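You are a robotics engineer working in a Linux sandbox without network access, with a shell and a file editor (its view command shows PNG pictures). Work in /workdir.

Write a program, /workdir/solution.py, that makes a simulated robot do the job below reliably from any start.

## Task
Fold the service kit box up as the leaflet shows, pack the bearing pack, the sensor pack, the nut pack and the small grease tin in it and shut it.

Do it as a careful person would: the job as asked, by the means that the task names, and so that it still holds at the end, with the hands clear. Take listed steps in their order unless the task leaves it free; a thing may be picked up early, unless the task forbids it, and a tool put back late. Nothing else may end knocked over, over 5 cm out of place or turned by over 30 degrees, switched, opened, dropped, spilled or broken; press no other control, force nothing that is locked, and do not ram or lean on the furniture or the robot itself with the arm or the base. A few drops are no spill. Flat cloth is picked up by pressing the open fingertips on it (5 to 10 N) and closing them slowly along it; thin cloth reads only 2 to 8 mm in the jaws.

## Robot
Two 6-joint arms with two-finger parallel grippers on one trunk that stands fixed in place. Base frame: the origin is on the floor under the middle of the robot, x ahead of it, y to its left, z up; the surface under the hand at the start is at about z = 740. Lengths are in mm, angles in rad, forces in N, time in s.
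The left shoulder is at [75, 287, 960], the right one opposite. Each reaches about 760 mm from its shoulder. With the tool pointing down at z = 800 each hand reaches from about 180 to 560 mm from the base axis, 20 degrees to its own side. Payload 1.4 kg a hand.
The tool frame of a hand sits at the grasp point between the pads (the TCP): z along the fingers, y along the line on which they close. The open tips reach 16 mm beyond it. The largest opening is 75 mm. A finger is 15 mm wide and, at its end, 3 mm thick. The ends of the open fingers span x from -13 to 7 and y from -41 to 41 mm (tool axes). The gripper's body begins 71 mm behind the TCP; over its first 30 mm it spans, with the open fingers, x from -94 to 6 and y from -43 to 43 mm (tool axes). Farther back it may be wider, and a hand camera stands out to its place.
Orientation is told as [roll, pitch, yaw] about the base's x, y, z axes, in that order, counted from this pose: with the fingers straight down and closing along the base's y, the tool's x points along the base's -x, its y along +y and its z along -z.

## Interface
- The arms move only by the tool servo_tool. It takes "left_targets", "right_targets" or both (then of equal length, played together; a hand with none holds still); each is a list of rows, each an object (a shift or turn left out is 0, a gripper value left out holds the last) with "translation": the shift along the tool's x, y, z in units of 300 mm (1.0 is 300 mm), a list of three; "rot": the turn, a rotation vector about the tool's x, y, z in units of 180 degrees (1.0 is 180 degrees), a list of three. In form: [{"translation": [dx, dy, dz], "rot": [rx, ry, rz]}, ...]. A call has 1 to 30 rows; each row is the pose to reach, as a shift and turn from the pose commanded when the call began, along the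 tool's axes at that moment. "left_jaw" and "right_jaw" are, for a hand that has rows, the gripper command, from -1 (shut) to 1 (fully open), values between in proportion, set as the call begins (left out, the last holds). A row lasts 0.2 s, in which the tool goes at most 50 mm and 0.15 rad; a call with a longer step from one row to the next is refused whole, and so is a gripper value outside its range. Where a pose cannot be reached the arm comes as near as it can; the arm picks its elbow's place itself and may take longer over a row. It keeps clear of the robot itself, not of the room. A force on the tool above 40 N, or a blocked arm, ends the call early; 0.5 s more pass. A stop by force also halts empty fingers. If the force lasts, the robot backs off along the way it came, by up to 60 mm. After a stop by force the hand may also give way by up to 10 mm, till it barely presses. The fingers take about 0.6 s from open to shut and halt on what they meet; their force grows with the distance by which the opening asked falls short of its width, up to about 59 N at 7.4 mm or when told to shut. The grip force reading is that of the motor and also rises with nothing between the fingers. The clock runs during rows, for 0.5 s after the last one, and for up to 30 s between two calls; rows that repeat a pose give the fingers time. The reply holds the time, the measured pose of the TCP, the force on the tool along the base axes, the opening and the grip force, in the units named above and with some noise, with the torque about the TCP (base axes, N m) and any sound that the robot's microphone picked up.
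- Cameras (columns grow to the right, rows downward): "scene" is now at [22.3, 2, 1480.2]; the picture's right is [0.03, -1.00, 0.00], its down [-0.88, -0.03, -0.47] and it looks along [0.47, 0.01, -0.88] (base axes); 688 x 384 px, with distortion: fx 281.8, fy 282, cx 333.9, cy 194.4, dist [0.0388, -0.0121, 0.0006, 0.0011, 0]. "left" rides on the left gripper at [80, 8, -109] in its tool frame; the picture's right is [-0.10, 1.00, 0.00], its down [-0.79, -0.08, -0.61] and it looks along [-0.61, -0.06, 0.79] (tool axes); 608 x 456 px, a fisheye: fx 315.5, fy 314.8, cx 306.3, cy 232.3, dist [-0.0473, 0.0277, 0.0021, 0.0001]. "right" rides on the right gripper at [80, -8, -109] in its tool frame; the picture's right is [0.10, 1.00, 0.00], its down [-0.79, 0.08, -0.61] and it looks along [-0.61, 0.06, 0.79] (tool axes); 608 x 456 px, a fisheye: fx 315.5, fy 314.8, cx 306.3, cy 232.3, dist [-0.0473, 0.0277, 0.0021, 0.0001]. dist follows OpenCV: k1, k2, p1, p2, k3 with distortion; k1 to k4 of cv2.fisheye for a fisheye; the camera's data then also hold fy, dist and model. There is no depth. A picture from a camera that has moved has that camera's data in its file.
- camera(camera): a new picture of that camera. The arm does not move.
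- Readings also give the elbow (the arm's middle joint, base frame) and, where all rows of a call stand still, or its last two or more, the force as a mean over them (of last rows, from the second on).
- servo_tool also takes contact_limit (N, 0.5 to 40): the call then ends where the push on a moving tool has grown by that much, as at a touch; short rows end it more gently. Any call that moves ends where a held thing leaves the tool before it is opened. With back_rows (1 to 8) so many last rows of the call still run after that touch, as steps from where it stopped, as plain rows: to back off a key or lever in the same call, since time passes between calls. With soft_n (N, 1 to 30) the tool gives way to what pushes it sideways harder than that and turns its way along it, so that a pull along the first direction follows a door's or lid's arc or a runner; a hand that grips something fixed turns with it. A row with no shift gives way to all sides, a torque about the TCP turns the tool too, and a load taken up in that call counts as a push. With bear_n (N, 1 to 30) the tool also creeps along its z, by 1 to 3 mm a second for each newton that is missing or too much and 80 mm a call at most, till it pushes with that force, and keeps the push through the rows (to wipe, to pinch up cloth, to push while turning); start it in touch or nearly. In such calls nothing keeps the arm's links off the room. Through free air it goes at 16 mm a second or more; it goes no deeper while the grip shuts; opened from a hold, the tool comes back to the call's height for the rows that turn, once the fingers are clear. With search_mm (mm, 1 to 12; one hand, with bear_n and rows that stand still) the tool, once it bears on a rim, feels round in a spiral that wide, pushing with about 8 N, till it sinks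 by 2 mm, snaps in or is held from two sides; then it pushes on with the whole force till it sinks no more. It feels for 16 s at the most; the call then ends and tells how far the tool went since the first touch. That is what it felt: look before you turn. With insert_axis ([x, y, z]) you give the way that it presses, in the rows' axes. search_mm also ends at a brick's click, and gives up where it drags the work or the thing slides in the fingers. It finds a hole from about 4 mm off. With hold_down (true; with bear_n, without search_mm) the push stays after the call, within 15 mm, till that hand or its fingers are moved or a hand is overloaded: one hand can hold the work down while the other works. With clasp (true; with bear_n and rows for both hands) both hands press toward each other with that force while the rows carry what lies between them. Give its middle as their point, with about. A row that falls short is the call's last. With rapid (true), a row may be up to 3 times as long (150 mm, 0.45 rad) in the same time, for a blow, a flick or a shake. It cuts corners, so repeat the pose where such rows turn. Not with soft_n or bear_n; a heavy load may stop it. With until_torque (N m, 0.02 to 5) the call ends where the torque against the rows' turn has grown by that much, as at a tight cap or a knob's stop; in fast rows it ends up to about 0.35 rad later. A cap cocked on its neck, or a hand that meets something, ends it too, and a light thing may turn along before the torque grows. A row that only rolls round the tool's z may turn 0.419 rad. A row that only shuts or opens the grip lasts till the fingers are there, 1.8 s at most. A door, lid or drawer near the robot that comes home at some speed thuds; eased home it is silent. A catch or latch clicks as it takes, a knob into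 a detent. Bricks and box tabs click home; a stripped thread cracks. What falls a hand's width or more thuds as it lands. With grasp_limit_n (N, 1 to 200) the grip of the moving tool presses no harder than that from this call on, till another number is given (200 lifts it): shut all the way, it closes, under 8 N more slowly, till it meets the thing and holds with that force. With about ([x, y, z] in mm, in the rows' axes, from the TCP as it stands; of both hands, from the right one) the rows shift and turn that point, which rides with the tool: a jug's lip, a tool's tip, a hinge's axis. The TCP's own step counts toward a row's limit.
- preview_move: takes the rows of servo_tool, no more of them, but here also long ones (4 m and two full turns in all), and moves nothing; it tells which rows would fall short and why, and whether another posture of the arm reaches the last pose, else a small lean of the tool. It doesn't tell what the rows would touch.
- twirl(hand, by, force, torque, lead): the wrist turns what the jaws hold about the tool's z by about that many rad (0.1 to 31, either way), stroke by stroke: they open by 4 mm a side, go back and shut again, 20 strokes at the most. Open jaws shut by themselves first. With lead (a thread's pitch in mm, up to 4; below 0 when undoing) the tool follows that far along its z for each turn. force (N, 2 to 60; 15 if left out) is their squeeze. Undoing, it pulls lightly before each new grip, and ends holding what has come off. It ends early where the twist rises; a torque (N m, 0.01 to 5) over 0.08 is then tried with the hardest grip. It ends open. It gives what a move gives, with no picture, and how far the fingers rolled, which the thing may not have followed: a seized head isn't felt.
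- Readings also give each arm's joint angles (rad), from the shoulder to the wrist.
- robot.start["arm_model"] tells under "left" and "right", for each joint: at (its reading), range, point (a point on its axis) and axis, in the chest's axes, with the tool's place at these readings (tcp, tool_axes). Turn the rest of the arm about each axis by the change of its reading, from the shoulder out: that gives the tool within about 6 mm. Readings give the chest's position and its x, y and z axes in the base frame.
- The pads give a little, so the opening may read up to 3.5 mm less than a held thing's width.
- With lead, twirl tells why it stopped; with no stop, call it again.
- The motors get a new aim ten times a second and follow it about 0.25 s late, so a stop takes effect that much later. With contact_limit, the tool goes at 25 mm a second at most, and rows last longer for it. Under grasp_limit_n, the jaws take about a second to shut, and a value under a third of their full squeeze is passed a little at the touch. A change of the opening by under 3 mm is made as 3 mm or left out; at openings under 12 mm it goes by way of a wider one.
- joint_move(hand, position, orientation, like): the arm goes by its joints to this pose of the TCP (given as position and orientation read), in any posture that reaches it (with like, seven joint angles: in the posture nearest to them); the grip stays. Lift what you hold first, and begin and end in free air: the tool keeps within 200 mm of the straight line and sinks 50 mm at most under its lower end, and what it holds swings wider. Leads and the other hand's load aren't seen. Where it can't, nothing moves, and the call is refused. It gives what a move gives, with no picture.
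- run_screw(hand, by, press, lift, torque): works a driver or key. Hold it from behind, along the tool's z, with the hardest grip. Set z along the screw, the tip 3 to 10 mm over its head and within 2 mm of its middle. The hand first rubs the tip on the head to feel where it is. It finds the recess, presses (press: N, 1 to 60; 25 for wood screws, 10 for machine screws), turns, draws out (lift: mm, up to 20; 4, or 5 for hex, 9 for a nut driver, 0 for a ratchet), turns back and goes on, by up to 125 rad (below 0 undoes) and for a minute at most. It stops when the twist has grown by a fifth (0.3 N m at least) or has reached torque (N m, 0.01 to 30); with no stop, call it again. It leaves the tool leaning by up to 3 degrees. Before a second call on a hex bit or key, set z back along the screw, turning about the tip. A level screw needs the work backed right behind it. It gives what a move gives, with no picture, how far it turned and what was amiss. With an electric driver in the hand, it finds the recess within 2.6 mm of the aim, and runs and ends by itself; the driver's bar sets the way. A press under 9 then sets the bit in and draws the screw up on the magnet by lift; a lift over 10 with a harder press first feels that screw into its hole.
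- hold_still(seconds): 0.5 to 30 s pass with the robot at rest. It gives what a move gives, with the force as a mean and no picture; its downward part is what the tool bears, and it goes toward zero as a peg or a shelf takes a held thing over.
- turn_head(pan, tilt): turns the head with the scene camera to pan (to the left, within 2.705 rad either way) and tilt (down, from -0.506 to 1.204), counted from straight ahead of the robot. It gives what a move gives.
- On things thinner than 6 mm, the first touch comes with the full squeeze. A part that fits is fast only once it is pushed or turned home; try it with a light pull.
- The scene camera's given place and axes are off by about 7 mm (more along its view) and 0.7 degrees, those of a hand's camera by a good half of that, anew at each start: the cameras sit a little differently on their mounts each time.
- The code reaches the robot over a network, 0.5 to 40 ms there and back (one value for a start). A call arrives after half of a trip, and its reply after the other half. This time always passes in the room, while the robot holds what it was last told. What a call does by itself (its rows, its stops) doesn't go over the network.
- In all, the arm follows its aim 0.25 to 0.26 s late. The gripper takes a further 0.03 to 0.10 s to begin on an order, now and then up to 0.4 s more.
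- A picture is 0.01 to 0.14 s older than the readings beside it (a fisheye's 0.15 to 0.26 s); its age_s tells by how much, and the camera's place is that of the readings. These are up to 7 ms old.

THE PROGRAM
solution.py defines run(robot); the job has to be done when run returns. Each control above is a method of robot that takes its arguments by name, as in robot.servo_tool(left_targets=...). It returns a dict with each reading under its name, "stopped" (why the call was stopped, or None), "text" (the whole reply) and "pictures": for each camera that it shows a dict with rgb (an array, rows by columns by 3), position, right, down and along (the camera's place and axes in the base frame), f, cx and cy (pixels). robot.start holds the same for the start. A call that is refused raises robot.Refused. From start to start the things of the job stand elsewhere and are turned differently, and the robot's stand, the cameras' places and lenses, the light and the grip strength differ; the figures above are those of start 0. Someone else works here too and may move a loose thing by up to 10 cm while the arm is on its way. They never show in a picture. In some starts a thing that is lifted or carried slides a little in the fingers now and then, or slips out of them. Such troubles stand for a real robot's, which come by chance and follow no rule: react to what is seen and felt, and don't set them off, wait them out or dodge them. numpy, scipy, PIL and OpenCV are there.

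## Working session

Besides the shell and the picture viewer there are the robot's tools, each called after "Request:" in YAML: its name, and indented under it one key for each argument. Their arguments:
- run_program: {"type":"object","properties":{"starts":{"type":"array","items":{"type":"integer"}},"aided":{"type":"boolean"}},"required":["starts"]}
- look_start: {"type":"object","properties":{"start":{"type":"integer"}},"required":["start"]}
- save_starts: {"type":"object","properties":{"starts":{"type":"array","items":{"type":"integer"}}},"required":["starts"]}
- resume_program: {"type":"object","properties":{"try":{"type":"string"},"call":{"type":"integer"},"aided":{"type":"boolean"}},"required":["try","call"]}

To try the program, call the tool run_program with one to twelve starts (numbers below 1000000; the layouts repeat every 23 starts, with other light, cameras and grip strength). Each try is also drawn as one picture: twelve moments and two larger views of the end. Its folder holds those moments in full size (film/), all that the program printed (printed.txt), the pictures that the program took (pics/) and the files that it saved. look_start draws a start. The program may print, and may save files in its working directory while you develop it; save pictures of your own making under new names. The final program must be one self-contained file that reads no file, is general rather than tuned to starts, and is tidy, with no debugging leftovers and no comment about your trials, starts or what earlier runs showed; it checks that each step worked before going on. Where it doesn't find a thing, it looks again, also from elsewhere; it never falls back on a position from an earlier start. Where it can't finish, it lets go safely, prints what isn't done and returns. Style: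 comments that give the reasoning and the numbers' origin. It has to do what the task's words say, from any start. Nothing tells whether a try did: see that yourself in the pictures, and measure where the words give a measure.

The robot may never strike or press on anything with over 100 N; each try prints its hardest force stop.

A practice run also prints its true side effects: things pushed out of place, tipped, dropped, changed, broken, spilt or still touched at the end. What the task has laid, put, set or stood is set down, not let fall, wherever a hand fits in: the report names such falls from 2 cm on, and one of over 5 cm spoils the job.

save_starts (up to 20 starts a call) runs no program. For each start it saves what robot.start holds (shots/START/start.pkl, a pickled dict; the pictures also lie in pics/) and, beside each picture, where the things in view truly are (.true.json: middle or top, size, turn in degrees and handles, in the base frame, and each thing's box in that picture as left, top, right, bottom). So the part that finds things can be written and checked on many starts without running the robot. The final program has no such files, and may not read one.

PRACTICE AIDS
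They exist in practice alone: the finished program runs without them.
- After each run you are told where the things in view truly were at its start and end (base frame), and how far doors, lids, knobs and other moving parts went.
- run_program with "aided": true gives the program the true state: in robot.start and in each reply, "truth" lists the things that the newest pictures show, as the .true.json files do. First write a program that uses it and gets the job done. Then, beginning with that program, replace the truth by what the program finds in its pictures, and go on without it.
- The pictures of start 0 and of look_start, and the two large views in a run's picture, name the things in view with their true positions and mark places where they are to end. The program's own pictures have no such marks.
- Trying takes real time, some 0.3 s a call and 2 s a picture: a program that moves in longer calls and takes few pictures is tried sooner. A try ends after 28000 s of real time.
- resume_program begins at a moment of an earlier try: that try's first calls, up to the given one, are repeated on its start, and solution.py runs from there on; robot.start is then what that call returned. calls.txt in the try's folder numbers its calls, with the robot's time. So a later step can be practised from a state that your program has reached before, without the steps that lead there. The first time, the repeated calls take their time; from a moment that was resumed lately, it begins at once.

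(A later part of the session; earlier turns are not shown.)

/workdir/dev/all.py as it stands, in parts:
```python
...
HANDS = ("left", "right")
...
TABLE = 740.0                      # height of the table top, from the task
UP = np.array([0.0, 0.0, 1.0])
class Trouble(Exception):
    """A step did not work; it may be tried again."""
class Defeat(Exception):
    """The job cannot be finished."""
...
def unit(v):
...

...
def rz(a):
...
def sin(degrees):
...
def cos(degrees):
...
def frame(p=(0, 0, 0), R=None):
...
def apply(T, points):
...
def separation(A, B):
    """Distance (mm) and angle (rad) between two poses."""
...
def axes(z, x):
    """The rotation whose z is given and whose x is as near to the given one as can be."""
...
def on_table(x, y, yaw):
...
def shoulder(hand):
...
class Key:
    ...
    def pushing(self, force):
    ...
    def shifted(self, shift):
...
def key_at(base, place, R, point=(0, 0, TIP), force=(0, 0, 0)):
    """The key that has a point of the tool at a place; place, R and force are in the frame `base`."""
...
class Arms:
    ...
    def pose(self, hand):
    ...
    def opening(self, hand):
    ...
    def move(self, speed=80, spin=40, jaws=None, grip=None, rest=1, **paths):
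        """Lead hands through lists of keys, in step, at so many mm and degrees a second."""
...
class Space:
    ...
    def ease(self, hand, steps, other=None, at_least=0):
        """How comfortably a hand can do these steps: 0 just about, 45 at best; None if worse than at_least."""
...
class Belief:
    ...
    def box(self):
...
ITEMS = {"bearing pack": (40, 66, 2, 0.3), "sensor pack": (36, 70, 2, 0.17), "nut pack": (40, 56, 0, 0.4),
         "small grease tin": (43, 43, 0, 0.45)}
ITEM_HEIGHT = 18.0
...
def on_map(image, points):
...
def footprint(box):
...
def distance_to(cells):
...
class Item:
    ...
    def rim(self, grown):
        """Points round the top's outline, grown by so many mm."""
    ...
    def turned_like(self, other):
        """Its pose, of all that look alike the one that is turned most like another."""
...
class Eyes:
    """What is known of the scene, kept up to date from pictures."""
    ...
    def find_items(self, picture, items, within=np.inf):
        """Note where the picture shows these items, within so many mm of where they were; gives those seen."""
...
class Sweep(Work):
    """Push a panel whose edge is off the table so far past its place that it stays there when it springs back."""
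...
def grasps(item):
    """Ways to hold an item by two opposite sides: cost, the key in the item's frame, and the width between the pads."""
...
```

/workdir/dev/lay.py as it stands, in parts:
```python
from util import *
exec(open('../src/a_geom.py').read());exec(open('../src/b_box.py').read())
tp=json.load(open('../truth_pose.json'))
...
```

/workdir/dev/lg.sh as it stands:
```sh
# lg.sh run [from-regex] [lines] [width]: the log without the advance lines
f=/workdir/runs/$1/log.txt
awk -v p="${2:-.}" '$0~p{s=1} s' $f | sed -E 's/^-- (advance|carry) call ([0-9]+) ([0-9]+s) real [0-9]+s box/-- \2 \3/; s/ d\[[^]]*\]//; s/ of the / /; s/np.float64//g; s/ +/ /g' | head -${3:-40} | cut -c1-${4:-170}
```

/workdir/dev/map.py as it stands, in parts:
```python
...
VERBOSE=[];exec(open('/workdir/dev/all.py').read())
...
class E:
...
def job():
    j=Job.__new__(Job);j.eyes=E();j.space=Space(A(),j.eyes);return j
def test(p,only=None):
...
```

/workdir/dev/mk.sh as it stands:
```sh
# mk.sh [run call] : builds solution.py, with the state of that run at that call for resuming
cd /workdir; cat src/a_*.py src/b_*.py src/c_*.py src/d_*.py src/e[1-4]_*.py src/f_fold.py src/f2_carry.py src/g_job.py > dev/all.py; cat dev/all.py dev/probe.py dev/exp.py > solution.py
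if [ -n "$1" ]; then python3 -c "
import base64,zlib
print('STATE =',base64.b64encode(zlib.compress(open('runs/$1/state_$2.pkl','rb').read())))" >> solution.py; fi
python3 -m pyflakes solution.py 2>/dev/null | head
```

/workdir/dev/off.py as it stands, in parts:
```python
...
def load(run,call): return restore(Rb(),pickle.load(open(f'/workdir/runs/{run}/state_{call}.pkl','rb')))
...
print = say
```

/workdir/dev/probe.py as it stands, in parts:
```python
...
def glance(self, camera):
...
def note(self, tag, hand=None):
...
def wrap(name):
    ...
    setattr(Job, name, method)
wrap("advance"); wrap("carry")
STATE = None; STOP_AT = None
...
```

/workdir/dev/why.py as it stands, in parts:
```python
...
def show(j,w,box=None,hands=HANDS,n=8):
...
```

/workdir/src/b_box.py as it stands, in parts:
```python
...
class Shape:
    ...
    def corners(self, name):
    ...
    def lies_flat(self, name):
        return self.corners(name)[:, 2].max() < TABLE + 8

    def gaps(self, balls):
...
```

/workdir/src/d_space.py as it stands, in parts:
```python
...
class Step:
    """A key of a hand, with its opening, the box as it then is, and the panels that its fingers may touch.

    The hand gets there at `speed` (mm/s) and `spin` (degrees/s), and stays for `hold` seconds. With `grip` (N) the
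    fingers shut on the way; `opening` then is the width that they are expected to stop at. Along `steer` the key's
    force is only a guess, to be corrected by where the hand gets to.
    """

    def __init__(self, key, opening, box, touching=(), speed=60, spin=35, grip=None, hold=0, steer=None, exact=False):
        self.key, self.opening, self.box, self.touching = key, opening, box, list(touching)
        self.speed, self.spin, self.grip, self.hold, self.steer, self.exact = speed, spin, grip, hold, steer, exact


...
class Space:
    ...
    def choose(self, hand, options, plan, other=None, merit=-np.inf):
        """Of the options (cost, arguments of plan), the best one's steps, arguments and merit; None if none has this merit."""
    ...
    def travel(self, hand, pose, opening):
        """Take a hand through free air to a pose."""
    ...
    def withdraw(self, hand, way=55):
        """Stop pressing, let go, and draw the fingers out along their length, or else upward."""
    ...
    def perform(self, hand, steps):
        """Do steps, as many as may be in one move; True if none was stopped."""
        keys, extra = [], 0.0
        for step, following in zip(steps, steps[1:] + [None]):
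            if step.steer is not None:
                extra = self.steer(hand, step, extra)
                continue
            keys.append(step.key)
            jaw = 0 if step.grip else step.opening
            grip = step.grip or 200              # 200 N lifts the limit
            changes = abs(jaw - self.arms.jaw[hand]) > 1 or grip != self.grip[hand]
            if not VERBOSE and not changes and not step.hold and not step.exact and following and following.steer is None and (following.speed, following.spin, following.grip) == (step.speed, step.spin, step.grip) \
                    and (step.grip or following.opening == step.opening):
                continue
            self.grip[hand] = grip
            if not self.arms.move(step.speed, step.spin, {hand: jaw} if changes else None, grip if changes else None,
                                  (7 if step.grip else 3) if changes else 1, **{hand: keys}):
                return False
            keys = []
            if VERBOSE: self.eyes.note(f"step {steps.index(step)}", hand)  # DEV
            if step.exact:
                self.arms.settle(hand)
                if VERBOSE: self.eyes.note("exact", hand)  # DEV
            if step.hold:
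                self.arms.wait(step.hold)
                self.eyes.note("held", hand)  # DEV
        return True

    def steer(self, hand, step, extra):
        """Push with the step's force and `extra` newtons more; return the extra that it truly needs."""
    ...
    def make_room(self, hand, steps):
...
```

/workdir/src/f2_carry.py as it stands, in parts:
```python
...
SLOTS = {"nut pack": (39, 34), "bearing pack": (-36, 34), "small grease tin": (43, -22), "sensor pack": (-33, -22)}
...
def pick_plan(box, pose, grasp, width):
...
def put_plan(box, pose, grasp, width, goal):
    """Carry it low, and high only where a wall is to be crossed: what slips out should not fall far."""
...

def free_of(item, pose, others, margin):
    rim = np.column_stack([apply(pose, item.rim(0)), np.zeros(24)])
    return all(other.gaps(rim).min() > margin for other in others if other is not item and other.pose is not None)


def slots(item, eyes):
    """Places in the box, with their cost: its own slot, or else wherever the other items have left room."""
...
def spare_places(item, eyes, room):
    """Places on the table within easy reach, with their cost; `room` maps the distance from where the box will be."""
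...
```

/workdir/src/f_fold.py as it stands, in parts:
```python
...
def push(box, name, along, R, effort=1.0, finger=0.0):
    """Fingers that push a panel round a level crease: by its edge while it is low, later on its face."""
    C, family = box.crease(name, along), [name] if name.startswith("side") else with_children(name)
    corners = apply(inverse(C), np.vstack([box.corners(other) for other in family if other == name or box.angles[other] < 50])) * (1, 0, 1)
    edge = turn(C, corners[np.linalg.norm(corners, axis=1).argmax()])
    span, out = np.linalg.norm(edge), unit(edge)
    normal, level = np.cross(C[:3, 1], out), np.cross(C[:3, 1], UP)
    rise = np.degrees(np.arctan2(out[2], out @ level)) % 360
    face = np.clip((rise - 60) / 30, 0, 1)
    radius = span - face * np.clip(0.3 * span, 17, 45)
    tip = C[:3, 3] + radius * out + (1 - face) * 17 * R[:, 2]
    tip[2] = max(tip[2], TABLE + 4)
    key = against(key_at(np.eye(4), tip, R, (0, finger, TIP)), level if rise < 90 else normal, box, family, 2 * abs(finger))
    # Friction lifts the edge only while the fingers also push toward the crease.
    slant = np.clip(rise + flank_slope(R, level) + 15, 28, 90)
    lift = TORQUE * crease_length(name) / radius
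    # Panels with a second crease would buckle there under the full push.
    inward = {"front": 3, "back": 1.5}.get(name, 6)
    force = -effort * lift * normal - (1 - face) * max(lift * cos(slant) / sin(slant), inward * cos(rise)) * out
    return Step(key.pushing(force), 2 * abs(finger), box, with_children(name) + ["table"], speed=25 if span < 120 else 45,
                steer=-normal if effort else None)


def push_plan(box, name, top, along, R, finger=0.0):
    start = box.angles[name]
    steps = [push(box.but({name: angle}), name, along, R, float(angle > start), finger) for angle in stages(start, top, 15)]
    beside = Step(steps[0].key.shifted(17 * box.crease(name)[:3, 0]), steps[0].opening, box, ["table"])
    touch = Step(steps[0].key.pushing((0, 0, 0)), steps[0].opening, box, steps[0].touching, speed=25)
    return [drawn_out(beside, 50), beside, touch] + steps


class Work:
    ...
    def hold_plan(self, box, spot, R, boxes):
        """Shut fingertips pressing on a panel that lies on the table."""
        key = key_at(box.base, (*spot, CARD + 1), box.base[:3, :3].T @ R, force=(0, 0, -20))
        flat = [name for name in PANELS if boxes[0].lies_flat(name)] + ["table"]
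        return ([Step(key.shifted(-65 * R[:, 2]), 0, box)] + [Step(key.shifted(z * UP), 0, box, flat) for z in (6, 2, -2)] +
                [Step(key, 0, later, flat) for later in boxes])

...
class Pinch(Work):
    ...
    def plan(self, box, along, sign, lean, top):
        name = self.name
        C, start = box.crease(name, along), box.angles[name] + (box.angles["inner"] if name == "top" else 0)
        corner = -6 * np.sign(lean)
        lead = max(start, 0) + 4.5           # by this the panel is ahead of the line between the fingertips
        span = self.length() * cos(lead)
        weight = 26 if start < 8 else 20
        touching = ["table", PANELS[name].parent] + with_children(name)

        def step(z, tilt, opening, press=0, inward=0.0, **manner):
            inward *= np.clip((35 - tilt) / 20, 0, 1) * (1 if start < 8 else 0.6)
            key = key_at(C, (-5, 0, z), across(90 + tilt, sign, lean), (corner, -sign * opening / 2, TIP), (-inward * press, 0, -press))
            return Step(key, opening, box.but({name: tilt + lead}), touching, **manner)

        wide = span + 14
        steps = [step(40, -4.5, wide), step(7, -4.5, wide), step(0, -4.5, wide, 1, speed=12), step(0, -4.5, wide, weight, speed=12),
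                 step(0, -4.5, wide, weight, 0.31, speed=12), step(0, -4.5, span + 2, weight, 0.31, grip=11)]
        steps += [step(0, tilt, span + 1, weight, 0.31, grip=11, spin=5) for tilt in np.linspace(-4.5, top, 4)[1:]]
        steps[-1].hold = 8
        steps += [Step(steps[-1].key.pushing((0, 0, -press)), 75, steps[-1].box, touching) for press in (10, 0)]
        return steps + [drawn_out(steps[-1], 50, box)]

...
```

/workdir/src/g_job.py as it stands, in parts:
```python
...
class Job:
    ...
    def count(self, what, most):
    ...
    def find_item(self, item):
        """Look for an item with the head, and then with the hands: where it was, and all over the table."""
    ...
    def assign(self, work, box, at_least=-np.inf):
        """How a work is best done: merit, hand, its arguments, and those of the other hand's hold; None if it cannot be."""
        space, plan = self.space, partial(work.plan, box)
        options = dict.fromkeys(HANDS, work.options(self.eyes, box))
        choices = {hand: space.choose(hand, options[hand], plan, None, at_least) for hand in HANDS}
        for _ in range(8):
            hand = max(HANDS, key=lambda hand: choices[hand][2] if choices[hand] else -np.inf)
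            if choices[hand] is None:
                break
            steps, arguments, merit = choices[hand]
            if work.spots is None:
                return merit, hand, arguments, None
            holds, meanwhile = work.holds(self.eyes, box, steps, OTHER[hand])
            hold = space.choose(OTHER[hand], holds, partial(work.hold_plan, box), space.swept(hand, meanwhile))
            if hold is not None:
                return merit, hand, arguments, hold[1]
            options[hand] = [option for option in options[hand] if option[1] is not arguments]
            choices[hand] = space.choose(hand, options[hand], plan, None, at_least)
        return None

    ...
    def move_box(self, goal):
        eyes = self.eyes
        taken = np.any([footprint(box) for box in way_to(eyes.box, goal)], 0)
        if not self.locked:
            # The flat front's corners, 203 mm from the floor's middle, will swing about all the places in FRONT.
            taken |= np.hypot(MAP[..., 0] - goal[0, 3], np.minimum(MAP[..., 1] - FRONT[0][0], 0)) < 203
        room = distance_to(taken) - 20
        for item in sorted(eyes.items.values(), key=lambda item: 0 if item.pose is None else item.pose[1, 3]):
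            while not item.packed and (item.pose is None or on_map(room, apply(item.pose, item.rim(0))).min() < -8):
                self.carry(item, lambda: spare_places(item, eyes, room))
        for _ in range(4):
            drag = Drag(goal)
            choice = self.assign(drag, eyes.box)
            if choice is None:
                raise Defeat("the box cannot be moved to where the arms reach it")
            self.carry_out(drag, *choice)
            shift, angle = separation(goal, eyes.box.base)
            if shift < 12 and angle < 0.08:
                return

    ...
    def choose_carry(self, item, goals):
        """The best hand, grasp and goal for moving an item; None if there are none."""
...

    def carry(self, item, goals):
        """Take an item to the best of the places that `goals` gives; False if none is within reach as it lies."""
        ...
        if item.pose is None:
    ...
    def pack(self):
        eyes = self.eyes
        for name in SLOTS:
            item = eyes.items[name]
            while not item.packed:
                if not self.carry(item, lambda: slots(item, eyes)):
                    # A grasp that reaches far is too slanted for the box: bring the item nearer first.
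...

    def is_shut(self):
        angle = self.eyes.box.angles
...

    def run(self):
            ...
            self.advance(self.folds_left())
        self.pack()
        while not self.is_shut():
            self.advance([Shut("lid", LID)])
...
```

View /workdir/runs/072_start20/film.png

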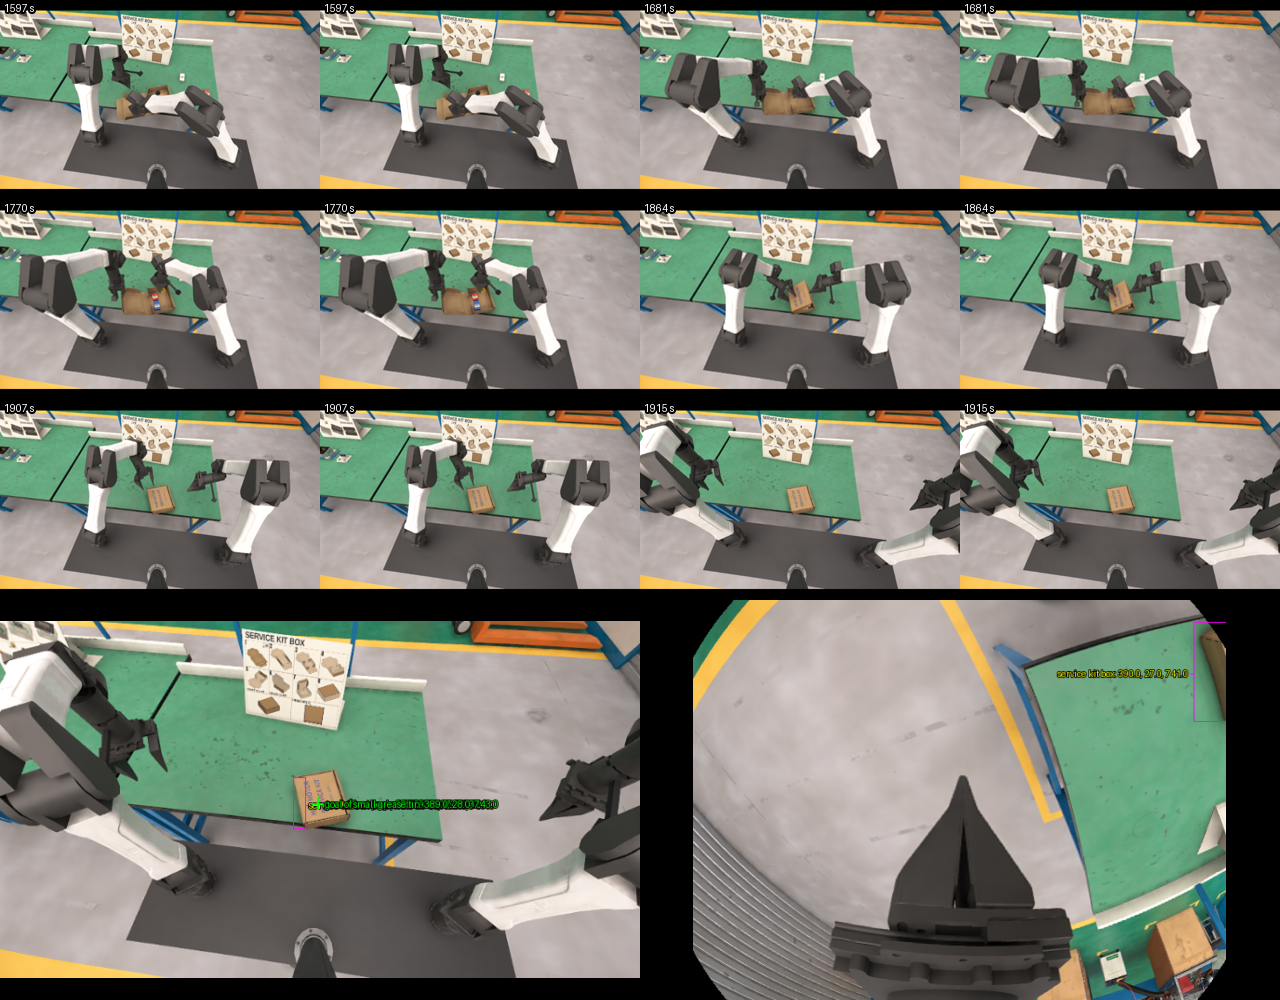

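```bash
cd /workdir; mkdir -p keep/src_072; cp src/*.py keep/src_072/; sh dev/lg.sh 068_start12 "pinch of the wing-" 45 150 | grep -v "^ #" ; cd dev; cat > t4.py <<'E'
from why import *
j=load('068_start12',360);e=j.eyes;print({k:round(v) for k,v in e.box.angles.items()})
show(j,Sweep('wing+',0),None,HANDS,6)
E
python3 t4.py
```

```text
== pinch wing-: left 14 [0, -1, 0, 28] None call 298
held 903s call 306 w-=32 | l [-83.1 199.3 2. ] want [-82. 199. 2.1] F [-3.2 -0.5 28.6] w 39.2 14.3
-- 310 908s [404.9 18.1 -8.2]
== pinch wing-: left 19 [0, -1, 0, 28] None call 310
held 963s call 318 w-=47 | l [-85.2 200.6 2.5] want [-82. 199. 2.1] F [-2.4 0.5 22.3] w 38.9 6.9
-- 322 967s [404.7 18.4 -8. ]
== sweep wing-: left 30 [0, [0.1, -0.2, -1.0]] (0, 190) call 322
-- 347 1049s [406.2 18.6 -8. ]
== drag box: left 45 ['side-', 0, -1, 0, 1] None call 347
-- 360 1105s [403.6 28.7 19.9]
{'front': 90, 'top': 79, 'inner': 101, 'back': 3, 'lid': -1, 'flap': 20, 'side+': 90, 'front ear+': 90, 'back ear+': 85, 'wing+': 22, 'side-': 90, 'front ear-': 90, 'back ear-': 82, 'wing-': 95}
l 2 [0, [-0.3, 0.0, -1.0]] reach -11@(0, 'q4') clear 9@(12, 'box')
l 2 [0, [-0.3, 0.0, -1.0]] reach -34@(0, 'q3') clear 3@(1, 'other wrist')
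l 2 [0, [-0.3, 0.0, -1.0]] reach -13@(0, 'q4') clear 10@(12, 'box')
l 2 [0, [-0.3, 0.0, -1.0]] reach 4@(0, 'q4') clear 10@(12, 'box')
l 3 [-40, [-0.3, 0.0, -1.0]] reach -33@(0, 'q3') clear 9@(12, 'box')
l 3 [-40, [-0.3, 0.0, -1.0]] reach -42@(0, 'q3') clear 1@(1, 'other wrist')
r 2 [0, [-0.3, 0.0, -1.0]] reach -249@(0, 'q3') clear 99@()
r 2 [0, [-0.3, 0.0, -1.0]] reach -279@(0, 'q3') clear 99@()
r 2 [0, [-0.3, 0.0, -1.0]] reach -293@(0, 'q3') clear 99@()
r 2 [0, [-0.3, 0.0, -1.0]] reach -283@(0, 'q3') clear 99@()
r 3 [-40, [-0.3, 0.0, -1.0]] reach -223@(0, 'q3') clear 99@()
r 3 [-40, [-0.3, 0.0, -1.0]] reach -252@(0, 'q3') clear 99@()
```

```bash
cd /workdir; sh dev/lg.sh 068_start8 "." 14 190; grep -h "^held" runs/068_start*/log.txt | grep -E "w (3|4|5)[0-9]\.[0-9] " | sed -E 's/.*\| //' | awk '{print}' | sed -E 's/ +/ /g' | cut -c1-90 | head -40; sh dev/lg.sh 068_start1 "." 400 150 | grep -A1 -B2 STOP
```

```text
-- 15 31s [391.5 284.2 14.5]
== pinch side-: left 18 [0, -1, 0, 33] None call 15
STOP stopped in row 12 (left hand): the force on the tool passed its limit at 43 N (the readings are from after the stop); the commanded pose is now the measured one []
pinch side-: the hand was stopped
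 #8 l 45s 48/55 e[1 -4 -0] s-=-1?(0)
 #9 s 45s 76/79 e[1 -4 -0] s-=5(0)
-- 23 45s [391.1 283.1 14.6]
== pinch side-: left 20 [0, -1, 0, 33] None call 23
STOP stopped in row 11 (left hand): the force on the tool passed its limit at 44 N (the readings are from after the stop); the commanded pose is now the measured one []
pinch side-: the hand was stopped
 #11 l 55s 44/49 e[2 -4 -0] s-=4?(-0)
 #12 s 55s 78/81 e[1 -4 -0] s-=4(-0)
-- 31 55s [391.5 283.1 14.6]
== pinch side-: left 20 [0, -1, 0, 33] None call 31
l [-87.1 42.5 -0.9] want [-86.5 43.2 1.5] F [-2.4 -0.5 26.2] w 48.8 7.9
l [-90. 45.1 1. ] want [-86.5 43.2 1.5] F [-2. 1.9 22. ] w 46.4 9.8
l [80.2 51.1 -6.4] want [86.5 43.2 1.5] F [ 0.2 0.7 24.9] w 47.4 6.6
r [ -65.8 -121. -2.5] want [ -60. -122.5 1.5] F [ 0.2 0.7 25. ] w 52.5 12.8
l [ -8.3 265.6 -0.8] want [ -0. 265.4 1.9] F [ 0.3 1.3 25. ] w 39.7 7.6
l [-84. 200.4 0.5] want [-82. 199. 2.] F [-0.5 -1.2 26. ] w 38.6 10.0
l [-85.7 202.7 2.4] want [-82. 199. 2.] F [-1.6 -0. 21.7] w 38.6 9.3
l [79.9 44.1 -6.1] want [86.5 43.2 1.5] F [ 2.1 -0.4 20.4] w 46.4 10.1
l [-88.1 45.5 2.6] want [-86.5 43.2 1.5] F [-1.1 -0.7 27.5] w 46.8 7.8
l [-88.6 44.1 3.4] want [-86.5 43.2 1.5] F [-1.9 -0.4 22.8] w 46.4 8.0
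l [ -62.8 -122.7 1. ] want [ -60. -122.5 1.6] F [-0.8 0.4 22.8] w 52.6 9.6
l [ -3.7 265.5 1.7] want [ -0. 265.4 2. ] F [-2. -0.1 29.5] w 39.2 10.8
l [ 76.2 197.6 -5. ] want [ 82. 199. 2.] F [ 1.3 0.2 23.7] w 39.6 11.5
l [-83.1 199.3 2. ] want [-82. 199. 2.1] F [-3.2 -0.5 28.6] w 39.2 14.3
l [-85.2 200.6 2.5] want [-82. 199. 2.1] F [-2.4 0.5 22.3] w 38.9 6.9
l [-84.7 -39.7 0.3] want [-86.5 -43.2 1.5] F [-3.6 -0.1 25.5] w 51.0 8.8
l [-86.3 -40.2 1.4] want [-86.5 -43.2 1.5] F [-3.8 -0.1 19.2] w 50.6 8.4
l [79.7 48.2 -3. ] want [86.5 43.2 1.5] F [ 1.6 0.1 23. ] w 50.2 6.8
r [ -64.9 -124.6 -0.2] want [ -60. -122.5 1.9] F [-0. -1.2 24.9] w 53.0 8.8
l [ -2.2 263.4 -2.2] want [ 0. 265.4 2. ] F [ 0.6 1.2 24.8] w 39.8 7.9
l [-83.2 233.6 0.1] want [-82. 234.1 2. ] F [-4. 0.2 26.4] w 39.6 12.3
l [-84.1 233.1 0.8] want [-82. 234.1 2.1] F [-3.4 -0.1 19.9] w 39.6 6.9
l [ 75.7 200.5 -3.9] want [ 82. 199. 1.3] F [ 2.3 0.3 25.2] w 39.6 10.7
l [-85.9 4.2 -1.7] want [-86.5 0. 1.5] F [-2.1 -0.6 23.4] w 48.2 8.1
l [-88.3 45.4 0.1] want [-86.5 43.2 1.5] F [-2.7 0.4 19.9] w 46.1 8.7
l [ -65.8 -115.2 -5.7] want [ -60. -122.5 1.7] F [ 0.4 -4.9 21.1] w 55.4 6.5
l [-11.2 265.1 -1.3] want [ 0. 265.4 2.1] F [ 1. 2.2 25.2] w 41.2 7.3
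l [ 69.9 200.7 -9.4] want [ 82. 199. 2.2] F [ 4.8 -0.3 20.6] w 44.8 7.8
l [-84.5 229.2 0. ] want [-82. 234.1 2.2] F [-1.1 -0. 26.5] w 37.3 14.0
l [-86.5 230.8 2.1] want [-82. 234.1 2.2] F [-2.3 -0.3 22.5] w 36.5 13.6
l [83.9 5.5 -2.3] want [86.5 -0. 1.5] F [ 1.7 0.8 18.1] w 46.4 9.2
l [-86.9 43.9 0.9] want [-86.5 43.2 1.5] F [-2.6 -0.1 26.2] w 49.5 6.9
l [ -4.9 -119.2 -3.2] want [ 0. -122.5 1.6] F [-1.9 -1. 23.6] w 49.5 13.2
l [ -7. 267.2 0.8] want [ -0. 265.4 1.9] F [-1.6 1.1 26.1] w 40.3 7.5
l [-84.5 201.1 1.4] want [-82. 199. 2.] F [-2.7 -1.1 27.7] w 38.5 11.0
l [-86. 201.4 2.9] want [-82. 199. 2.] F [-3.2 -0.3 22.6] w 39.2 7.4
l [ 75.8 246.1 -2.3] want [ 82. 234.1 1.6] F [ 2.8 1.8 24.6] w 42.7 7.4
-- 473 1141s [405.9 14.2 -11.7]
== sweep wing-: left 34 [0, [0.3, 0.0, -1.0]] (0, 190) call 473
STOP stopped in row 7 (left hand): the force on the tool passed its limit at 40 N (the readings are from after the stop); the commanded pose is now th
sweep wing-: the hand was stopped
--
-- 485 1162s [406.4 14.4 -11.6]
== sweep wing-: left 34 [0, [0.3, 0.0, -1.0]] (0, 190) call 485
STOP stopped in row 7 (left hand): the force on the tool passed its limit at 40 N (the readings are from after the stop); the commanded pose is now th
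sweep wing-: the hand was stopped
```

```bash
cd /workdir; sh dev/lg.sh 068_start13 "bend" 400 150 | grep -v "^ #" | tail -8; ls shots | head -30 | tr '\n' ' '; python3 - <<'E'
import json,glob,numpy as np
for s in range(23):
    fs=glob.glob(f'/workdir/shots/{s}/pics/*.true.json')+glob.glob(f'/workdir/shots/{s}/*.true.json');T={}
    for f in fs:
        d=json.load(open(f));d=d if isinstance(d,list) else d.get('things',d)
        for t in d:
            if 'box' not in t['name'] and ('pack' in t['name'] or 'tin' in t['name']): T[t['name'].split()[-1][0]+t['name'][0]]=t.get('centre') or t.get('middle')
    print(s,' '.join(f"{k}({v[0]:.0f},{v[1]:.0f}|{min(np.hypot(v[0]-60,v[1]-300),np.hypot(v[0]-60,v[1]+300)):.0f})" for k,v in sorted(T.items())))
E
```

```text
== bend flap: left 24 [118, 2, 0, 1, -15] (50, 35) call 499
held 1211s call 508 b=0 fl=118 w+=90 | l [ -1.9 250.8 62.2] want [ -0. 251.9 60.3] F [-0.5 0.8 1.3] w 2.2 56.1
-- 515 1220s [441.6 29.7 20.7]
== sweep back: left 38 [0, [0.1, -0.2, -1.0]] (0, 35) call 515
-- 546 1285s [448.1 19.9 21.9]
-- 546 1285s [448.1 19.9 21.9]
0 1 10 11 12 13 14 15 16 17 18 19 2 20 21 22 23 24 25 3 4 5 6 7 8 9 0 pb(307,-151|288) pn(581,-71|569) ps(399,-339|341) ts(476,-195|429)
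1 pb(422,-259|364) pn(259,-225|213) ps(522,-142|488) ts(281,-153|265)
2 pb(637,-164|593) pn(406,-94|403) ps(464,-260|406) ts(497,-92|484)
3 pb(651,-109|621) pn(579,-5|597) ps(559,-204|508) ts(674,45|665)
4 pb(408,-57|424) pn(541,-155|502) ps(380,-208|333) ts(259,4|357)
5 pb(500,-257|442) pn(575,-89|557) ps(410,-100|403) ts(340,-281|281)
6 pb(320,-295|260) pn(530,-92|514) ps(506,-277|447) ts(407,-209|359)
7 pb(414,-43|437) pn(719,-43|707) ps(543,-199|493) ts(559,-50|558)
8 pb(553,-95|534) pn(289,-71|324) ps(418,27|450) ts(235,88|275)
9 pb(375,-242|320) pn(573,-173|528) ps(473,-209|423) ts(635,-318|575)
10 pb(522,-9|546) pn(393,-145|367) ps(513,-180|469) ts(435,-71|439)
11 pb(429,-118|411) pn(518,-277|459) ps(558,-38|563) ts(265,-197|229)
12 pb(314,-142|299) pn(494,-110|474) ps(428,-252|371) ts(303,-262|246)
13 pb(600,-197|550) pn(595,-112|567) ps(499,-220|446) ts(395,-93|394)
14 pb(577,-271|518) pn(617,-90|595) ps(519,-126|491) ts(349,-180|313)
15 pb(614,-122|582) pn(429,-121|410) ps(524,-108|502) ts(369,-261|311)
16 pb(505,-7|533) pn(402,-110|391) ps(410,-41|435) ts(707,-70|687)
17 pb(405,-175|367) pn(381,75|392) ps(287,-4|373) ts(296,-136|287)
18 pb(445,-81|443) pn(347,-147|325) ps(310,-74|337) ts(538,-173|495)
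19 pb(364,-80|375) pn(527,-42|534) ps(301,28|363) ts(389,-230|336)
20 pb(404,-221|353) pn(374,8|429) ps(617,-125|584) ts(528,-126|499)
21 pb(467,-138|438) pn(622,-143|584) ps(393,-57|412) ts(400,-294|340)
22 pb(453,-120|432) pn(404,-210|356) ps(399,-337|341) ts(276,-286|216)
```

```bash
cd /workdir; python3 - <<'E'
p='src/b_box.py';s=open(p).read()
s=s.replace('''        return self.corners(name)[:, 2].max() < TABLE + 8
''','''        return self.frames[name][2, 2] > cos(7) and self.corners(name)[:, 2].max() < TABLE + 20
''')
open(p,'w').write(s)

p='src/d_space.py';s=open(p).read()
s=s.replace('''    force is only a guess, to be corrected by where the hand gets to.
    """

    def __init__(self, key, opening, box, touching=(), speed=60, spin=35, grip=None, hold=0, steer=None, exact=False):
        self.key, self.opening, self.box, self.touching = key, opening, box, list(touching)
        self.speed, self.spin, self.grip, self.hold, self.steer, self.exact = speed, spin, grip, hold, steer, exact
''','''    force is only a guess, to be corrected by where the hand gets to. An `exact` step is corrected till the hand is
    there; at one that `weighs`, the force is read, and what it has in excess is taken off the next steps' pressing.
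    """

    def __init__(self, key, opening, box, touching=(), speed=60, spin=35, grip=None, hold=0, steer=None, exact=False, weighs=False):
        self.key, self.opening, self.box, self.touching = key, opening, box, list(touching)
        self.speed, self.spin, self.grip, self.hold = speed, spin, grip, hold
        self.steer, self.exact, self.weighs = steer, exact, weighs

    def runs_into(self, other):
        """Whether the next step may follow in the same move."""
        return (not (self.hold or self.exact or self.weighs) and other.steer is None and (self.grip or other.opening == self.opening)
                and (other.speed, other.spin, other.grip) == (self.speed, self.spin, self.grip))
''')
a=s.index("        keys, extra = [], 0.0");b=s.index("            self.grip[hand] = grip")
s=s[:a]+'''        keys, extra, excess = [], 0.0, 0.0
        for step, following in zip(steps, steps[1:] + [None]):
            if step.steer is not None:
                extra = self.steer(hand, step, extra)
                continue
            keys.append(step.key.pushing(step.key.force + UP * np.clip(-step.key.force[2], 0, excess)))
            jaw = 0 if step.grip else step.opening
            grip = step.grip or 200              # 200 N lifts the limit
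            changes = abs(jaw - self.arms.jaw[hand]) > 1 or grip != self.grip[hand]
            if VERBOSE: following = None  # DEV
            if not changes and following and step.runs_into(following):
                continue
'''+s[b:]
s=s.replace('''            if step.exact:
''','''            if step.weighs:
                # In a stiff posture a few mm of error make many newtons. The reading's friction accounts for 3 N.
                excess = np.clip(self.arms.reply[hand + "_contact_force"][2] + step.key.force[2] - 3, 0, 16)
                if excess: print(f"excess {excess:.0f}")  # DEV
            if step.exact:
''')
open(p,'w').write(s)

p='src/f_fold.py';s=open(p).read()
s=s.replace('''    tip[2] = max(tip[2], TABLE + 4)
''','''    # A fingertip that drags on the table would wedge: it keeps 7 mm above it, if the edge is high enough.
    tip[2] = max(tip[2], TABLE + np.clip(C[2, 3] + edge[2] - TABLE - 9, 3.5, 7))
''')
s=s.replace('''steps[0].opening, box, ["table"])
    touch''','''steps[0].opening, box, ["table"], exact=True)
    touch''')
s=s.replace('''                [Step(key, 0, later, flat) for later in boxes])''','''                [Step(key.pushing((0, 0, -10)), 0, box, flat, weighs=True)] + [Step(key, 0, later, flat) for later in boxes])''')
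s=s.replace('''step(0, -4.5, wide, 1, speed=12), step(0, -4.5, wide, weight, speed=12),
                 step(0, -4.5, wide, weight, 0.31, speed=12), step''','''step(0, -4.5, wide, 1, speed=12), step(0, -4.5, wide, 14, speed=12, weighs=True),
                 step(0, -4.5, wide, weight, speed=12), step(0, -4.5, wide, weight, 0.31, speed=12), step''')
open(p,'w').write(s)

p='src/f2_carry.py';s=open(p).read()
s=s.replace('''def free_of(''','''def rakes(item, eyes, hand):
    """Options for drawing an item toward a shoulder: the tool's orientation, and a way on which the item meets nothing."""
    outward, room, options = unit((item.pose[:3, 3] - shoulder(hand)) * (1, 1, 0)), distance_to(footprint(eyes.box)), []
    for swerve, length in ((swerve, length) for swerve in (0, -25, 25, -50, 50, -75, 75) for length in (120, 80, 45)):
        way = rz(np.radians(swerve)) @ outward * -length
        poses = [frame(way * share) @ item.pose for share in np.linspace(0, 1, 7)[1:]]
        rims = np.vstack([apply(pose, item.rim(0)) for pose in poses])
        if min(on_map(image, rims).min() for image in (room, eyes.from_edge, eyes.to_leaflet)) > 3 and all(
                free_of(item, pose, eyes.items.values(), 3) for pose in poses):
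            options += [((120 + way @ outward) / 3 + lean / 6, (axes(outward * sin(lean) - UP * cos(lean), UP) @ rz(np.radians(roll)), way))
                        for lean in (30, 45, 55, 64) for roll in range(0, 360, 45)]
    return options


def rake_plan(box, pose, R, way):
    """Shut fingertips press on an item's top and draw it along: they cling better than the table does."""
    key = key_at(np.eye(4), pose[:3, 3] + (ITEM_HEIGHT + 3) * UP + 5 * unit(way), R)
    steps = [Step(key.shifted(height * UP), 0, box, exact=height < 20) for height in (70, 12)]
    steps += [Step(key.shifted(way * share).pushing((0, 0, -4)), 0, box, speed=30) for share in np.linspace(0, 1, 4)]
    return steps + [Step(key.shifted(way + 70 * UP), 0, box)]


def free_of(''')
open(p,'w').write(s)

p='src/g_job.py';s=open(p).read()
a=s.index("    def carry(self, item, goals):");b=s.index("    def is_shut")
s=s[:a]+'''    def sight(self, item, hand, steps):
        """Go to where these steps begin and look at an item from there; True if it still lies about where it did."""
        before = item.pose
        self.space.make_room(hand, steps)
        self.space.travel(hand, steps[0].key.pose, 75)
        self.follow(item, hand)
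        item.pose = item.turned_like(before)
        shift, angle = separation(before, item.pose)
        return shift < 25 and angle < 0.35 and np.allclose(self.arms.key[hand].pose, steps[0].key.pose, atol=5)

    def follow(self, item, hand):
        if not self.eyes.find_items(self.eyes.glance(hand), [item], 150):
            self.find_item(item)

    def carry(self, item, goals):
        """Try to take an item to the best of these places; False if none is within reach as it lies."""
        space, eyes, arms = self.space, self.eyes, self.arms
        choice = self.choose_carry(item, goals)
        if choice is None:
            return False
        self.count(f"carrying of the {item.name}", 10)
        hand, grasp, goal = choice
        print(f"== carry {item.name}: {hand} z {grasp[0].pose[:3, 2].round(2)} {item.pose[:2, 3]} -> {goal[:3, 3]} call {self.robot.n}")  # DEV
        try:
            if not self.sight(item, hand, pick_plan(eyes.box, item.pose, *grasp) + put_plan(eyes.box, item.pose, *grasp, goal)):
                return True
            arms.carrying = space.perform(hand, pick_plan(eyes.box, item.pose, *grasp))
            eyes.note("grasp", hand)  # DEV
            if not arms.carrying or abs(arms.opening(hand) - grasp[1]) > 7 or not space.perform(hand, put_plan(eyes.box, item.pose, *grasp, goal)):
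                raise Trouble("it is not held")
            item.pose = goal
        except Trouble as trouble:
            print(f"{item.name}: {trouble}")
            space.withdraw(hand, 90)
        arms.carrying = False
        self.follow(item, hand)
        return True

    def rake(self, item):
        """Draw an item nearer that lies too far away to be grasped."""
        space, eyes = self.space, self.eyes
        self.count(f"fetching of the {item.name}", 5)
        options = {hand: rakes(item, eyes, hand) for hand in HANDS}
        pose, item.pose = item.pose, None                  # it is no obstacle to the fingers that draw it
        choices = [(space.choose(hand, options[hand], partial(rake_plan, eyes.box, pose)), hand) for hand in HANDS]
        item.pose = pose
        choice, hand = max(choices, key=lambda entry: entry[0][2] if entry[0] else -np.inf)
        if choice is None:
            raise Defeat(f"the {item.name} is out of reach")
        print(f"== rake {item.name}: {hand} {choice[2]:.0f} {choice[1][0].T[[0, 2]].round(2).tolist()} {item.pose[:2, 3]} by {choice[1][1]} call {self.robot.n}")  # DEV
        if self.sight(item, hand, choice[0]):
            space.perform(hand, rake_plan(eyes.box, item.pose, *choice[1]))
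            self.follow(item, hand)

    def put_aside(self, item, room):
        if not self.carry(item, spare_places(item, self.eyes, room)):
            self.rake(item)

    def pack(self, item):
        if item.pose is None:
            self.find_item(item)
        elif not self.carry(item, slots(item, self.eyes)):
            # A grasp that reaches far is too slanted for the box: the item is brought nearer first.
            self.put_aside(item, distance_to(footprint(self.eyes.box)) - 40)

'''+s[b:]
s=s.replace('''        for item in sorted(eyes.items.values(), key=lambda item: 0 if item.pose is None else item.pose[1, 3]):
            while not item.packed and (item.pose is None or on_map(room, apply(item.pose, item.rim(0))).min() < -8):
                self.carry(item, lambda: spare_places(item, eyes, room))
''','''        for item in eyes.items.values():
            if item.pose is None:
                self.find_item(item)
        for item in sorted(eyes.items.values(), key=lambda item: item.pose[1, 3]):
            while not item.packed and on_map(room, apply(item.pose, item.rim(0))).min() < -8:
                self.put_aside(item, room)
''')
s=s.replace('''        self.pack()
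''','''        for name in SLOTS:
            while not self.eyes.items[name].packed:
                self.pack(self.eyes.items[name])
''')
s=s.replace('''        options = dict.fromkeys(HANDS, work.options(self.eyes, box))
''','''        # A work that has failed is tried in another of the good ways.
        spread = 12 * (self.attempts[str(work)] > 0 and not isinstance(work, Drag))
        options = dict.fromkeys(HANDS, [(cost + space.chance.uniform(0, spread), arguments) for cost, arguments in work.options(self.eyes, box)])
''')
open(p,'w').write(s)
p='dev/probe.py';s=open(p).read()
s=s.replace('wrap("carry")','wrap("carry"); wrap("rake")')
open(p,'w').write(s)
p='dev/map.py';s=open(p).read()
s=s.replace("j.eyes=E();","j.eyes=E();j.attempts=Counter();")
open(p,'w').write(s)
E
cat > dev/exp.py <<'E'
VERBOSE += [1]
def once(self):
    self.rake(self.eyes.items["nut pack"]); print(self.eyes.items["nut pack"].pose[:3, 3]); VERBOSE[:] = []
    self.pack(self.eyes.items["nut pack"])
Job.run = once
E
sh dev/mk.sh 068_start13 546
```

```text
(no output)
```

Request:
resume_program:
  try: "068_start13"
  call: 546
  aided: true

```text
start 13: the program ran to its end; ended at 1339 s after 31 calls; force stops 0; side effects: none; picture: runs/073_start13/film.png
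truly, at the start (base frame, mm): service kit box middle [494.0, 169.0, 741.0], turned 6.0 degrees; bearing pack middle [600.0, -197.0, 749.0], turned 53.0 degrees; service kit box inside top [494.0, 170.0, 743.0], turned 6.0 degrees; sensor pack middle [499.0, -220.0, 749.0], turned -80.0 degrees; nut pack middle [595.0, -112.0, 749.0], turned 157.0 degrees; small grease tin middle [395.0, -93.0, 749.0], turned 143.0 degrees; service kit box left side middle [377.0, 156.0, 741.0], turned to 0.0 degrees (shut 90.0, open 0.0); service kit box left front ear middle [388.0, 54.0, 741.0], turned to -0.0 degrees (shut 90.0, open 0.0); service kit box left back ear middle [367.0, 257.0, 741.0], turned to 0.0 degrees (shut 90.0, open 0.0); service kit box front wall middle [505.0, 67.0, 741.0], turned to -0.0 degrees (shut 90.0, open 0.0); service kit box wall top middle [508.0, 38.0, 741.0], turned to -0.0 degrees (shut 90.0, open 0.0); service kit box inner wall middle [511.0, 10.0, 741.0], turned to -0.0 degrees (shut 90.0, open 0.0); service kit box back wall middle [483.0, 270.0, 741.0], turned to -0.0 degrees (shut 90.0, open 0.0); service kit box left lid wing middle [366.0, 358.0, 741.0], turned to 0.0 degrees (shut 90.0, open 0.0); service kit box right side middle [610.0, 181.0, 741.0], turned to 0.0 degrees (shut 90.0, open 0.0); service kit box right front ear middle [621.0, 79.0, 741.0], turned to -0.0 degrees (shut 90.0, open 0.0)
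truly, at the end (base frame, mm): service kit box middle [442.0, 22.0, 741.0], turned 20.0 degrees; bearing pack middle [600.0, -197.0, 749.0], turned 53.0 degrees; service kit box inside top [442.0, 24.0, 743.0], turned 20.0 degrees; sensor pack middle [502.0, -286.0, 749.0], turned -91.0 degrees; nut pack middle [431.0, 40.0, 752.0], turned 111.0 degrees; small grease tin middle [415.0, -286.0, 749.0], turned -53.0 degrees; service kit box wall top middle [468.0, -47.0, 793.0], turned to 81.8 degrees (shut 90.0, open 0.0); service kit box right back ear middle [476.0, 113.0, 767.0], turned to 89.5 degrees (shut 90.0, open 0.0); service kit box left back ear middle [358.0, 69.0, 767.0], turned to 89.6 degrees (shut 90.0, open 0.0); service kit box inner wall middle [467.0, -43.0, 768.0], turned to 97.3 degrees (shut 90.0, open 0.0); service kit box right side middle [528.0, 54.0, 767.0], turned to 89.8 degrees (shut 90.0, open 0.0); service kit box left side middle [357.0, -9.0, 767.0], turned to 90.6 degrees (shut 90.0, open 0.0); service kit box front wall middle [469.0, -50.0, 767.0], turned to 89.5 degrees (shut 90.0, open 0.0); service kit box back wall middle [408.0, 117.0, 749.0], turned to 17.6 degrees (shut 90.0, open 0.0); service kit box lid middle [388.0, 171.0, 820.0], turned to 44.4 degrees (shut 90.0, open 0.0); service kit box right front ear middle [526.0, -25.0, 767.0], turned to 89.6 degrees (shut 90.0, open 0.0)
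truly, parts that move: service kit box left side turns from 90 (shut) to 0 (open) degrees: 0 at the start, 0 to 146.7 on the way, 90.6 at the end; service kit box left front ear turns from 90 (shut) to 0 (open) degrees: -0 at the start, -23.9 to 149.3 on the way, 89.6 at the end; service kit box left back ear turns from 90 (shut) to 0 (open) degrees: 0 at the start, -24.2 to 150.1 on the way, 89.6 at the end; service kit box front wall turns from 90 (shut) to 0 (open) degrees: -0 at the start, -0.2 to 92.9 on the way, 89.5 at the end; service kit box wall top turns from 90 (shut) to 0 (open) degrees: -0 at the start, -2.8 to 83.9 on the way, 81.8 at the end; service kit box inner wall turns from 90 (shut) to 0 (open) degrees: -0 at the start, -0 to 128.9 on the way, 97.3 at the end; service kit box back wall turns from 90 (shut) to 0 (open) degrees: -0 at the start, -1.2 to 39.4 on the way, 17.6 at the end; service kit box left lid wing turns from 90 (shut) to 0 (open) degrees: 0 at the start, 0 to 153.8 on the way, 91.9 at the end
DONE
end call 577 1339s real 48s cpu 3s
```

```bash
cd /workdir; sh dev/lg.sh 073_start13 "." 30 190 | sed -E 's/ (b|l|fl|t|i|w[+-]|[fb]e[+-])=[0-9?()-]+//g'
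```

```text
-- rake call 546 1285s real 0s box [448.1 19.9 21.9]
== rake nut pack: right 29 [[-0.27, 0.96, -0.0], [0.68, 0.19, -0.71]] [ 677.1 -127.1] by [-118.4 19.5 -0. ] call 546
 #1 r 1292s 0/0 e[6 -2 2]
step 0 1294s call 550 | r [ 156.7 -215.4 88.1] want [ 155.2 -213.5 91. ] F [-0.3 -1.1 -0.3] w 0.0 40.8
step 1 1296s call 551 | r [ 152.4 -212.4 29.2] want [ 155.2 -213.5 33. ] F [-1.9 0.6 1.2] w 0.0 40.5
exact 1299s call 554 | r [ 155.4 -213.8 31.6] want [ 155.2 -213.5 33. ] F [-0.5 0.6 -0.7] w 0.0 41.1
step 2 1300s call 555 | r [ 148.2 -213.8 16.9] want [ 155.2 -213.5 21. ] F [-2. 0.4 5.2] w 0.0 40.9
step 3 1302s call 556 | r [ 118.4 -198.9 17.9] want [ 121. -192.7 21. ] F [ 1.7 -0.6 0.6] w 0.0 41.9
step 4 1304s call 557 | r [ 71. -174.1 0.9] want [ 86.8 -172. 21. ] F [ 0.9 -0.8 0.1] w 0.0 41.0
step 5 1306s call 558 | r [ 34.3 -153.3 0.9] want [ 52.6 -151.3 21. ] F [ 1.3 0.2 -0.4] w 0.0 41.7
step 6 1308s call 559 | r [ 55.6 -153.9 97.1] want [ 52.6 -151.3 91. ] F [-2.2 0.5 0.3] w 0.0 41.3
 #2 r 1308s 0/0 e[6 -2 2]
[ 647.1 -120.7 740. ]
-- 560 1308s [448.1 19.9 21.9]
== carry nut pack: right z [ 0. 0.7 -0.7] [ 647.1 -120.7] -> [435.5 51.5 743. ] call 560
 #3 r 1314s 9/64 LOST e[6 -2 2]
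grasp 1324s call 567 | r [ 144.9 -201. 5.6] want [ 142.6 -201.6 6.2] F [-0.8 0.7 1.8] w 39.4 13.5
 #4 r 1339s 88/104 e[5 3 2]
```

```bash
cd /workdir/dev; cat > t5.py <<'E'
from why import *
j=load('068_start13',546);e=j.eyes;e.to_leaflet[:]=999;e.from_edge[:]=999
for i in e.items.values(): i.pose=None
for name in ITEMS:
  it=e.items[name];o=[]
  for yaw in range(0,91,15) if not it.round else (0,15):
    for r in range(740,560,-10):
      pose=on_table(60+r,-300,np.radians(yaw-90))
      if any(j.space.ease('right',pick_plan(e.box,pose,*g)) is not None for c,g in grasps(it)): break
    o.append(r)
  print(name,o)
E
python3 t5.py; python3 - <<'E'
import json,glob
for s,n in ((7,'nut'),):
  for f in glob.glob(f'/workdir/shots/{s}/pics/*scene.true.json'):
    d=json.load(open(f));print([t for t in (d if isinstance(d,list) else d['things']) if n in t['name'] or 'leaf' in t['name']])
E
```

```text
bearing pack [670, 670, 650, 630, 650, 670, 670]
sensor pack [670, 670, 650, 630, 590, 570, 570]
nut pack [670, 670, 650, 630, 650, 670, 670]
small grease tin [670, 660]
[{'name': 'nut pack', 'centre': [719.0, -43.0, 749.0], 'size': [40.0, 56.0, 18.0], 'yaw': -148.0, 'tilt': 0, 'foot_top_z': [740.0, 758.0], 'box': [393, 198, 413, 212]}]
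```

```bash
cd /workdir; sed -i 's/pushing((0, 0, -4)), 0, box, speed=30) for share in np.linspace(0, 1, 4)/pushing((0, 0, -10)), 0, box, speed=30) for share in np.linspace(0, 1, 7)/' src/f2_carry.py; cat > dev/exp.py <<'E'
VERBOSE += [1]
def note(self, tag, hand=None):
    k = self.arms.key[hand];r = self.arms.reply
    print(tag, apply(self.arms.pose(hand), k.point), apply(k.pose, k.point), r[hand + '_contact_force'], FRESH.get("nut pack", {}).get("centre"))
Eyes.note = note
def once(self):
    self.rake(self.eyes.items["nut pack"]); print(self.eyes.items["nut pack"].pose[:3, 3])
Job.run = once
E
sh dev/mk.sh 068_start13 546
```

```text
(no output)
```

Request:
resume_program:
  try: "068_start13"
  call: 546
  aided: true

```text
start 13: the program ran to its end; ended at 1311 s after 17 calls; force stops 0; side effects: none; picture: runs/074_start13/film.png
truly, at the start (base frame, mm): service kit box middle [494.0, 169.0, 741.0], turned 6.0 degrees; bearing pack middle [600.0, -197.0, 749.0], turned 53.0 degrees; service kit box inside top [494.0, 170.0, 743.0], turned 6.0 degrees; sensor pack middle [499.0, -220.0, 749.0], turned -80.0 degrees; nut pack middle [595.0, -112.0, 749.0], turned 157.0 degrees; small grease tin middle [395.0, -93.0, 749.0], turned 143.0 degrees; service kit box left side middle [377.0, 156.0, 741.0], turned to 0.0 degrees (shut 90.0, open 0.0); service kit box left front ear middle [388.0, 54.0, 741.0], turned to -0.0 degrees (shut 90.0, open 0.0); service kit box left back ear middle [367.0, 257.0, 741.0], turned to 0.0 degrees (shut 90.0, open 0.0); service kit box front wall middle [505.0, 67.0, 741.0], turned to -0.0 degrees (shut 90.0, open 0.0); service kit box wall top middle [508.0, 38.0, 741.0], turned to -0.0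 degrees (shut 90.0, open 0.0); service kit box inner wall middle [511.0, 10.0, 741.0], turned to -0.0 degrees (shut 90.0, open 0.0); service kit box back wall middle [483.0, 270.0, 741.0], turned to -0.0 degrees (shut 90.0, open 0.0); service kit box left lid wing middle [366.0, 358.0, 741.0], turned to 0.0 degrees (shut 90.0, open 0.0); service kit box right side middle [610.0, 181.0, 741.0], turned to 0.0 degrees (shut 90.0, open 0.0); service kit box right front ear middle [621.0, 79.0, 741.0], turned to -0.0 degrees (shut 90.0, open 0.0)
truly, at the end (base frame, mm): 
truly, parts that move: service kit box left side turns from 90 (shut) to 0 (open) degrees: 0 at the start, 0 to 90.6 on the way, 90.6 at the end; service kit box left front ear turns from 90 (shut) to 0 (open) degrees: -0 at the start, -0 to 89.6 on the way, 89.6 at the end; service kit box left back ear turns from 90 (shut) to 0 (open) degrees: 0 at the start, 0 to 89.6 on the way, 89.6 at the end; service kit box front wall turns from 90 (shut) to 0 (open) degrees: -0 at the start, -0 to 89.5 on the way, 89.5 at the end; service kit box wall top turns from 90 (shut) to 0 (open) degrees: -0 at the start, -0 to 81.9 on the way, 81.9 at the end; service kit box inner wall turns from 90 (shut) to 0 (open) degrees: -0 at the start, -0 to 97.3 on the way, 97.3 at the end; service kit box back wall turns from 90 (shut) to 0 (open) degrees: -0 at the start, -0 to 17.6 on the way, 17.6 at the end; service kit box left lid wing turns from 90 (shut) to 0 (open) degrees: 0 at the start, 0 to 91.9 on the way, 91.9 at the end
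DONE
end call 563 1311s real 23s cpu 1s
```

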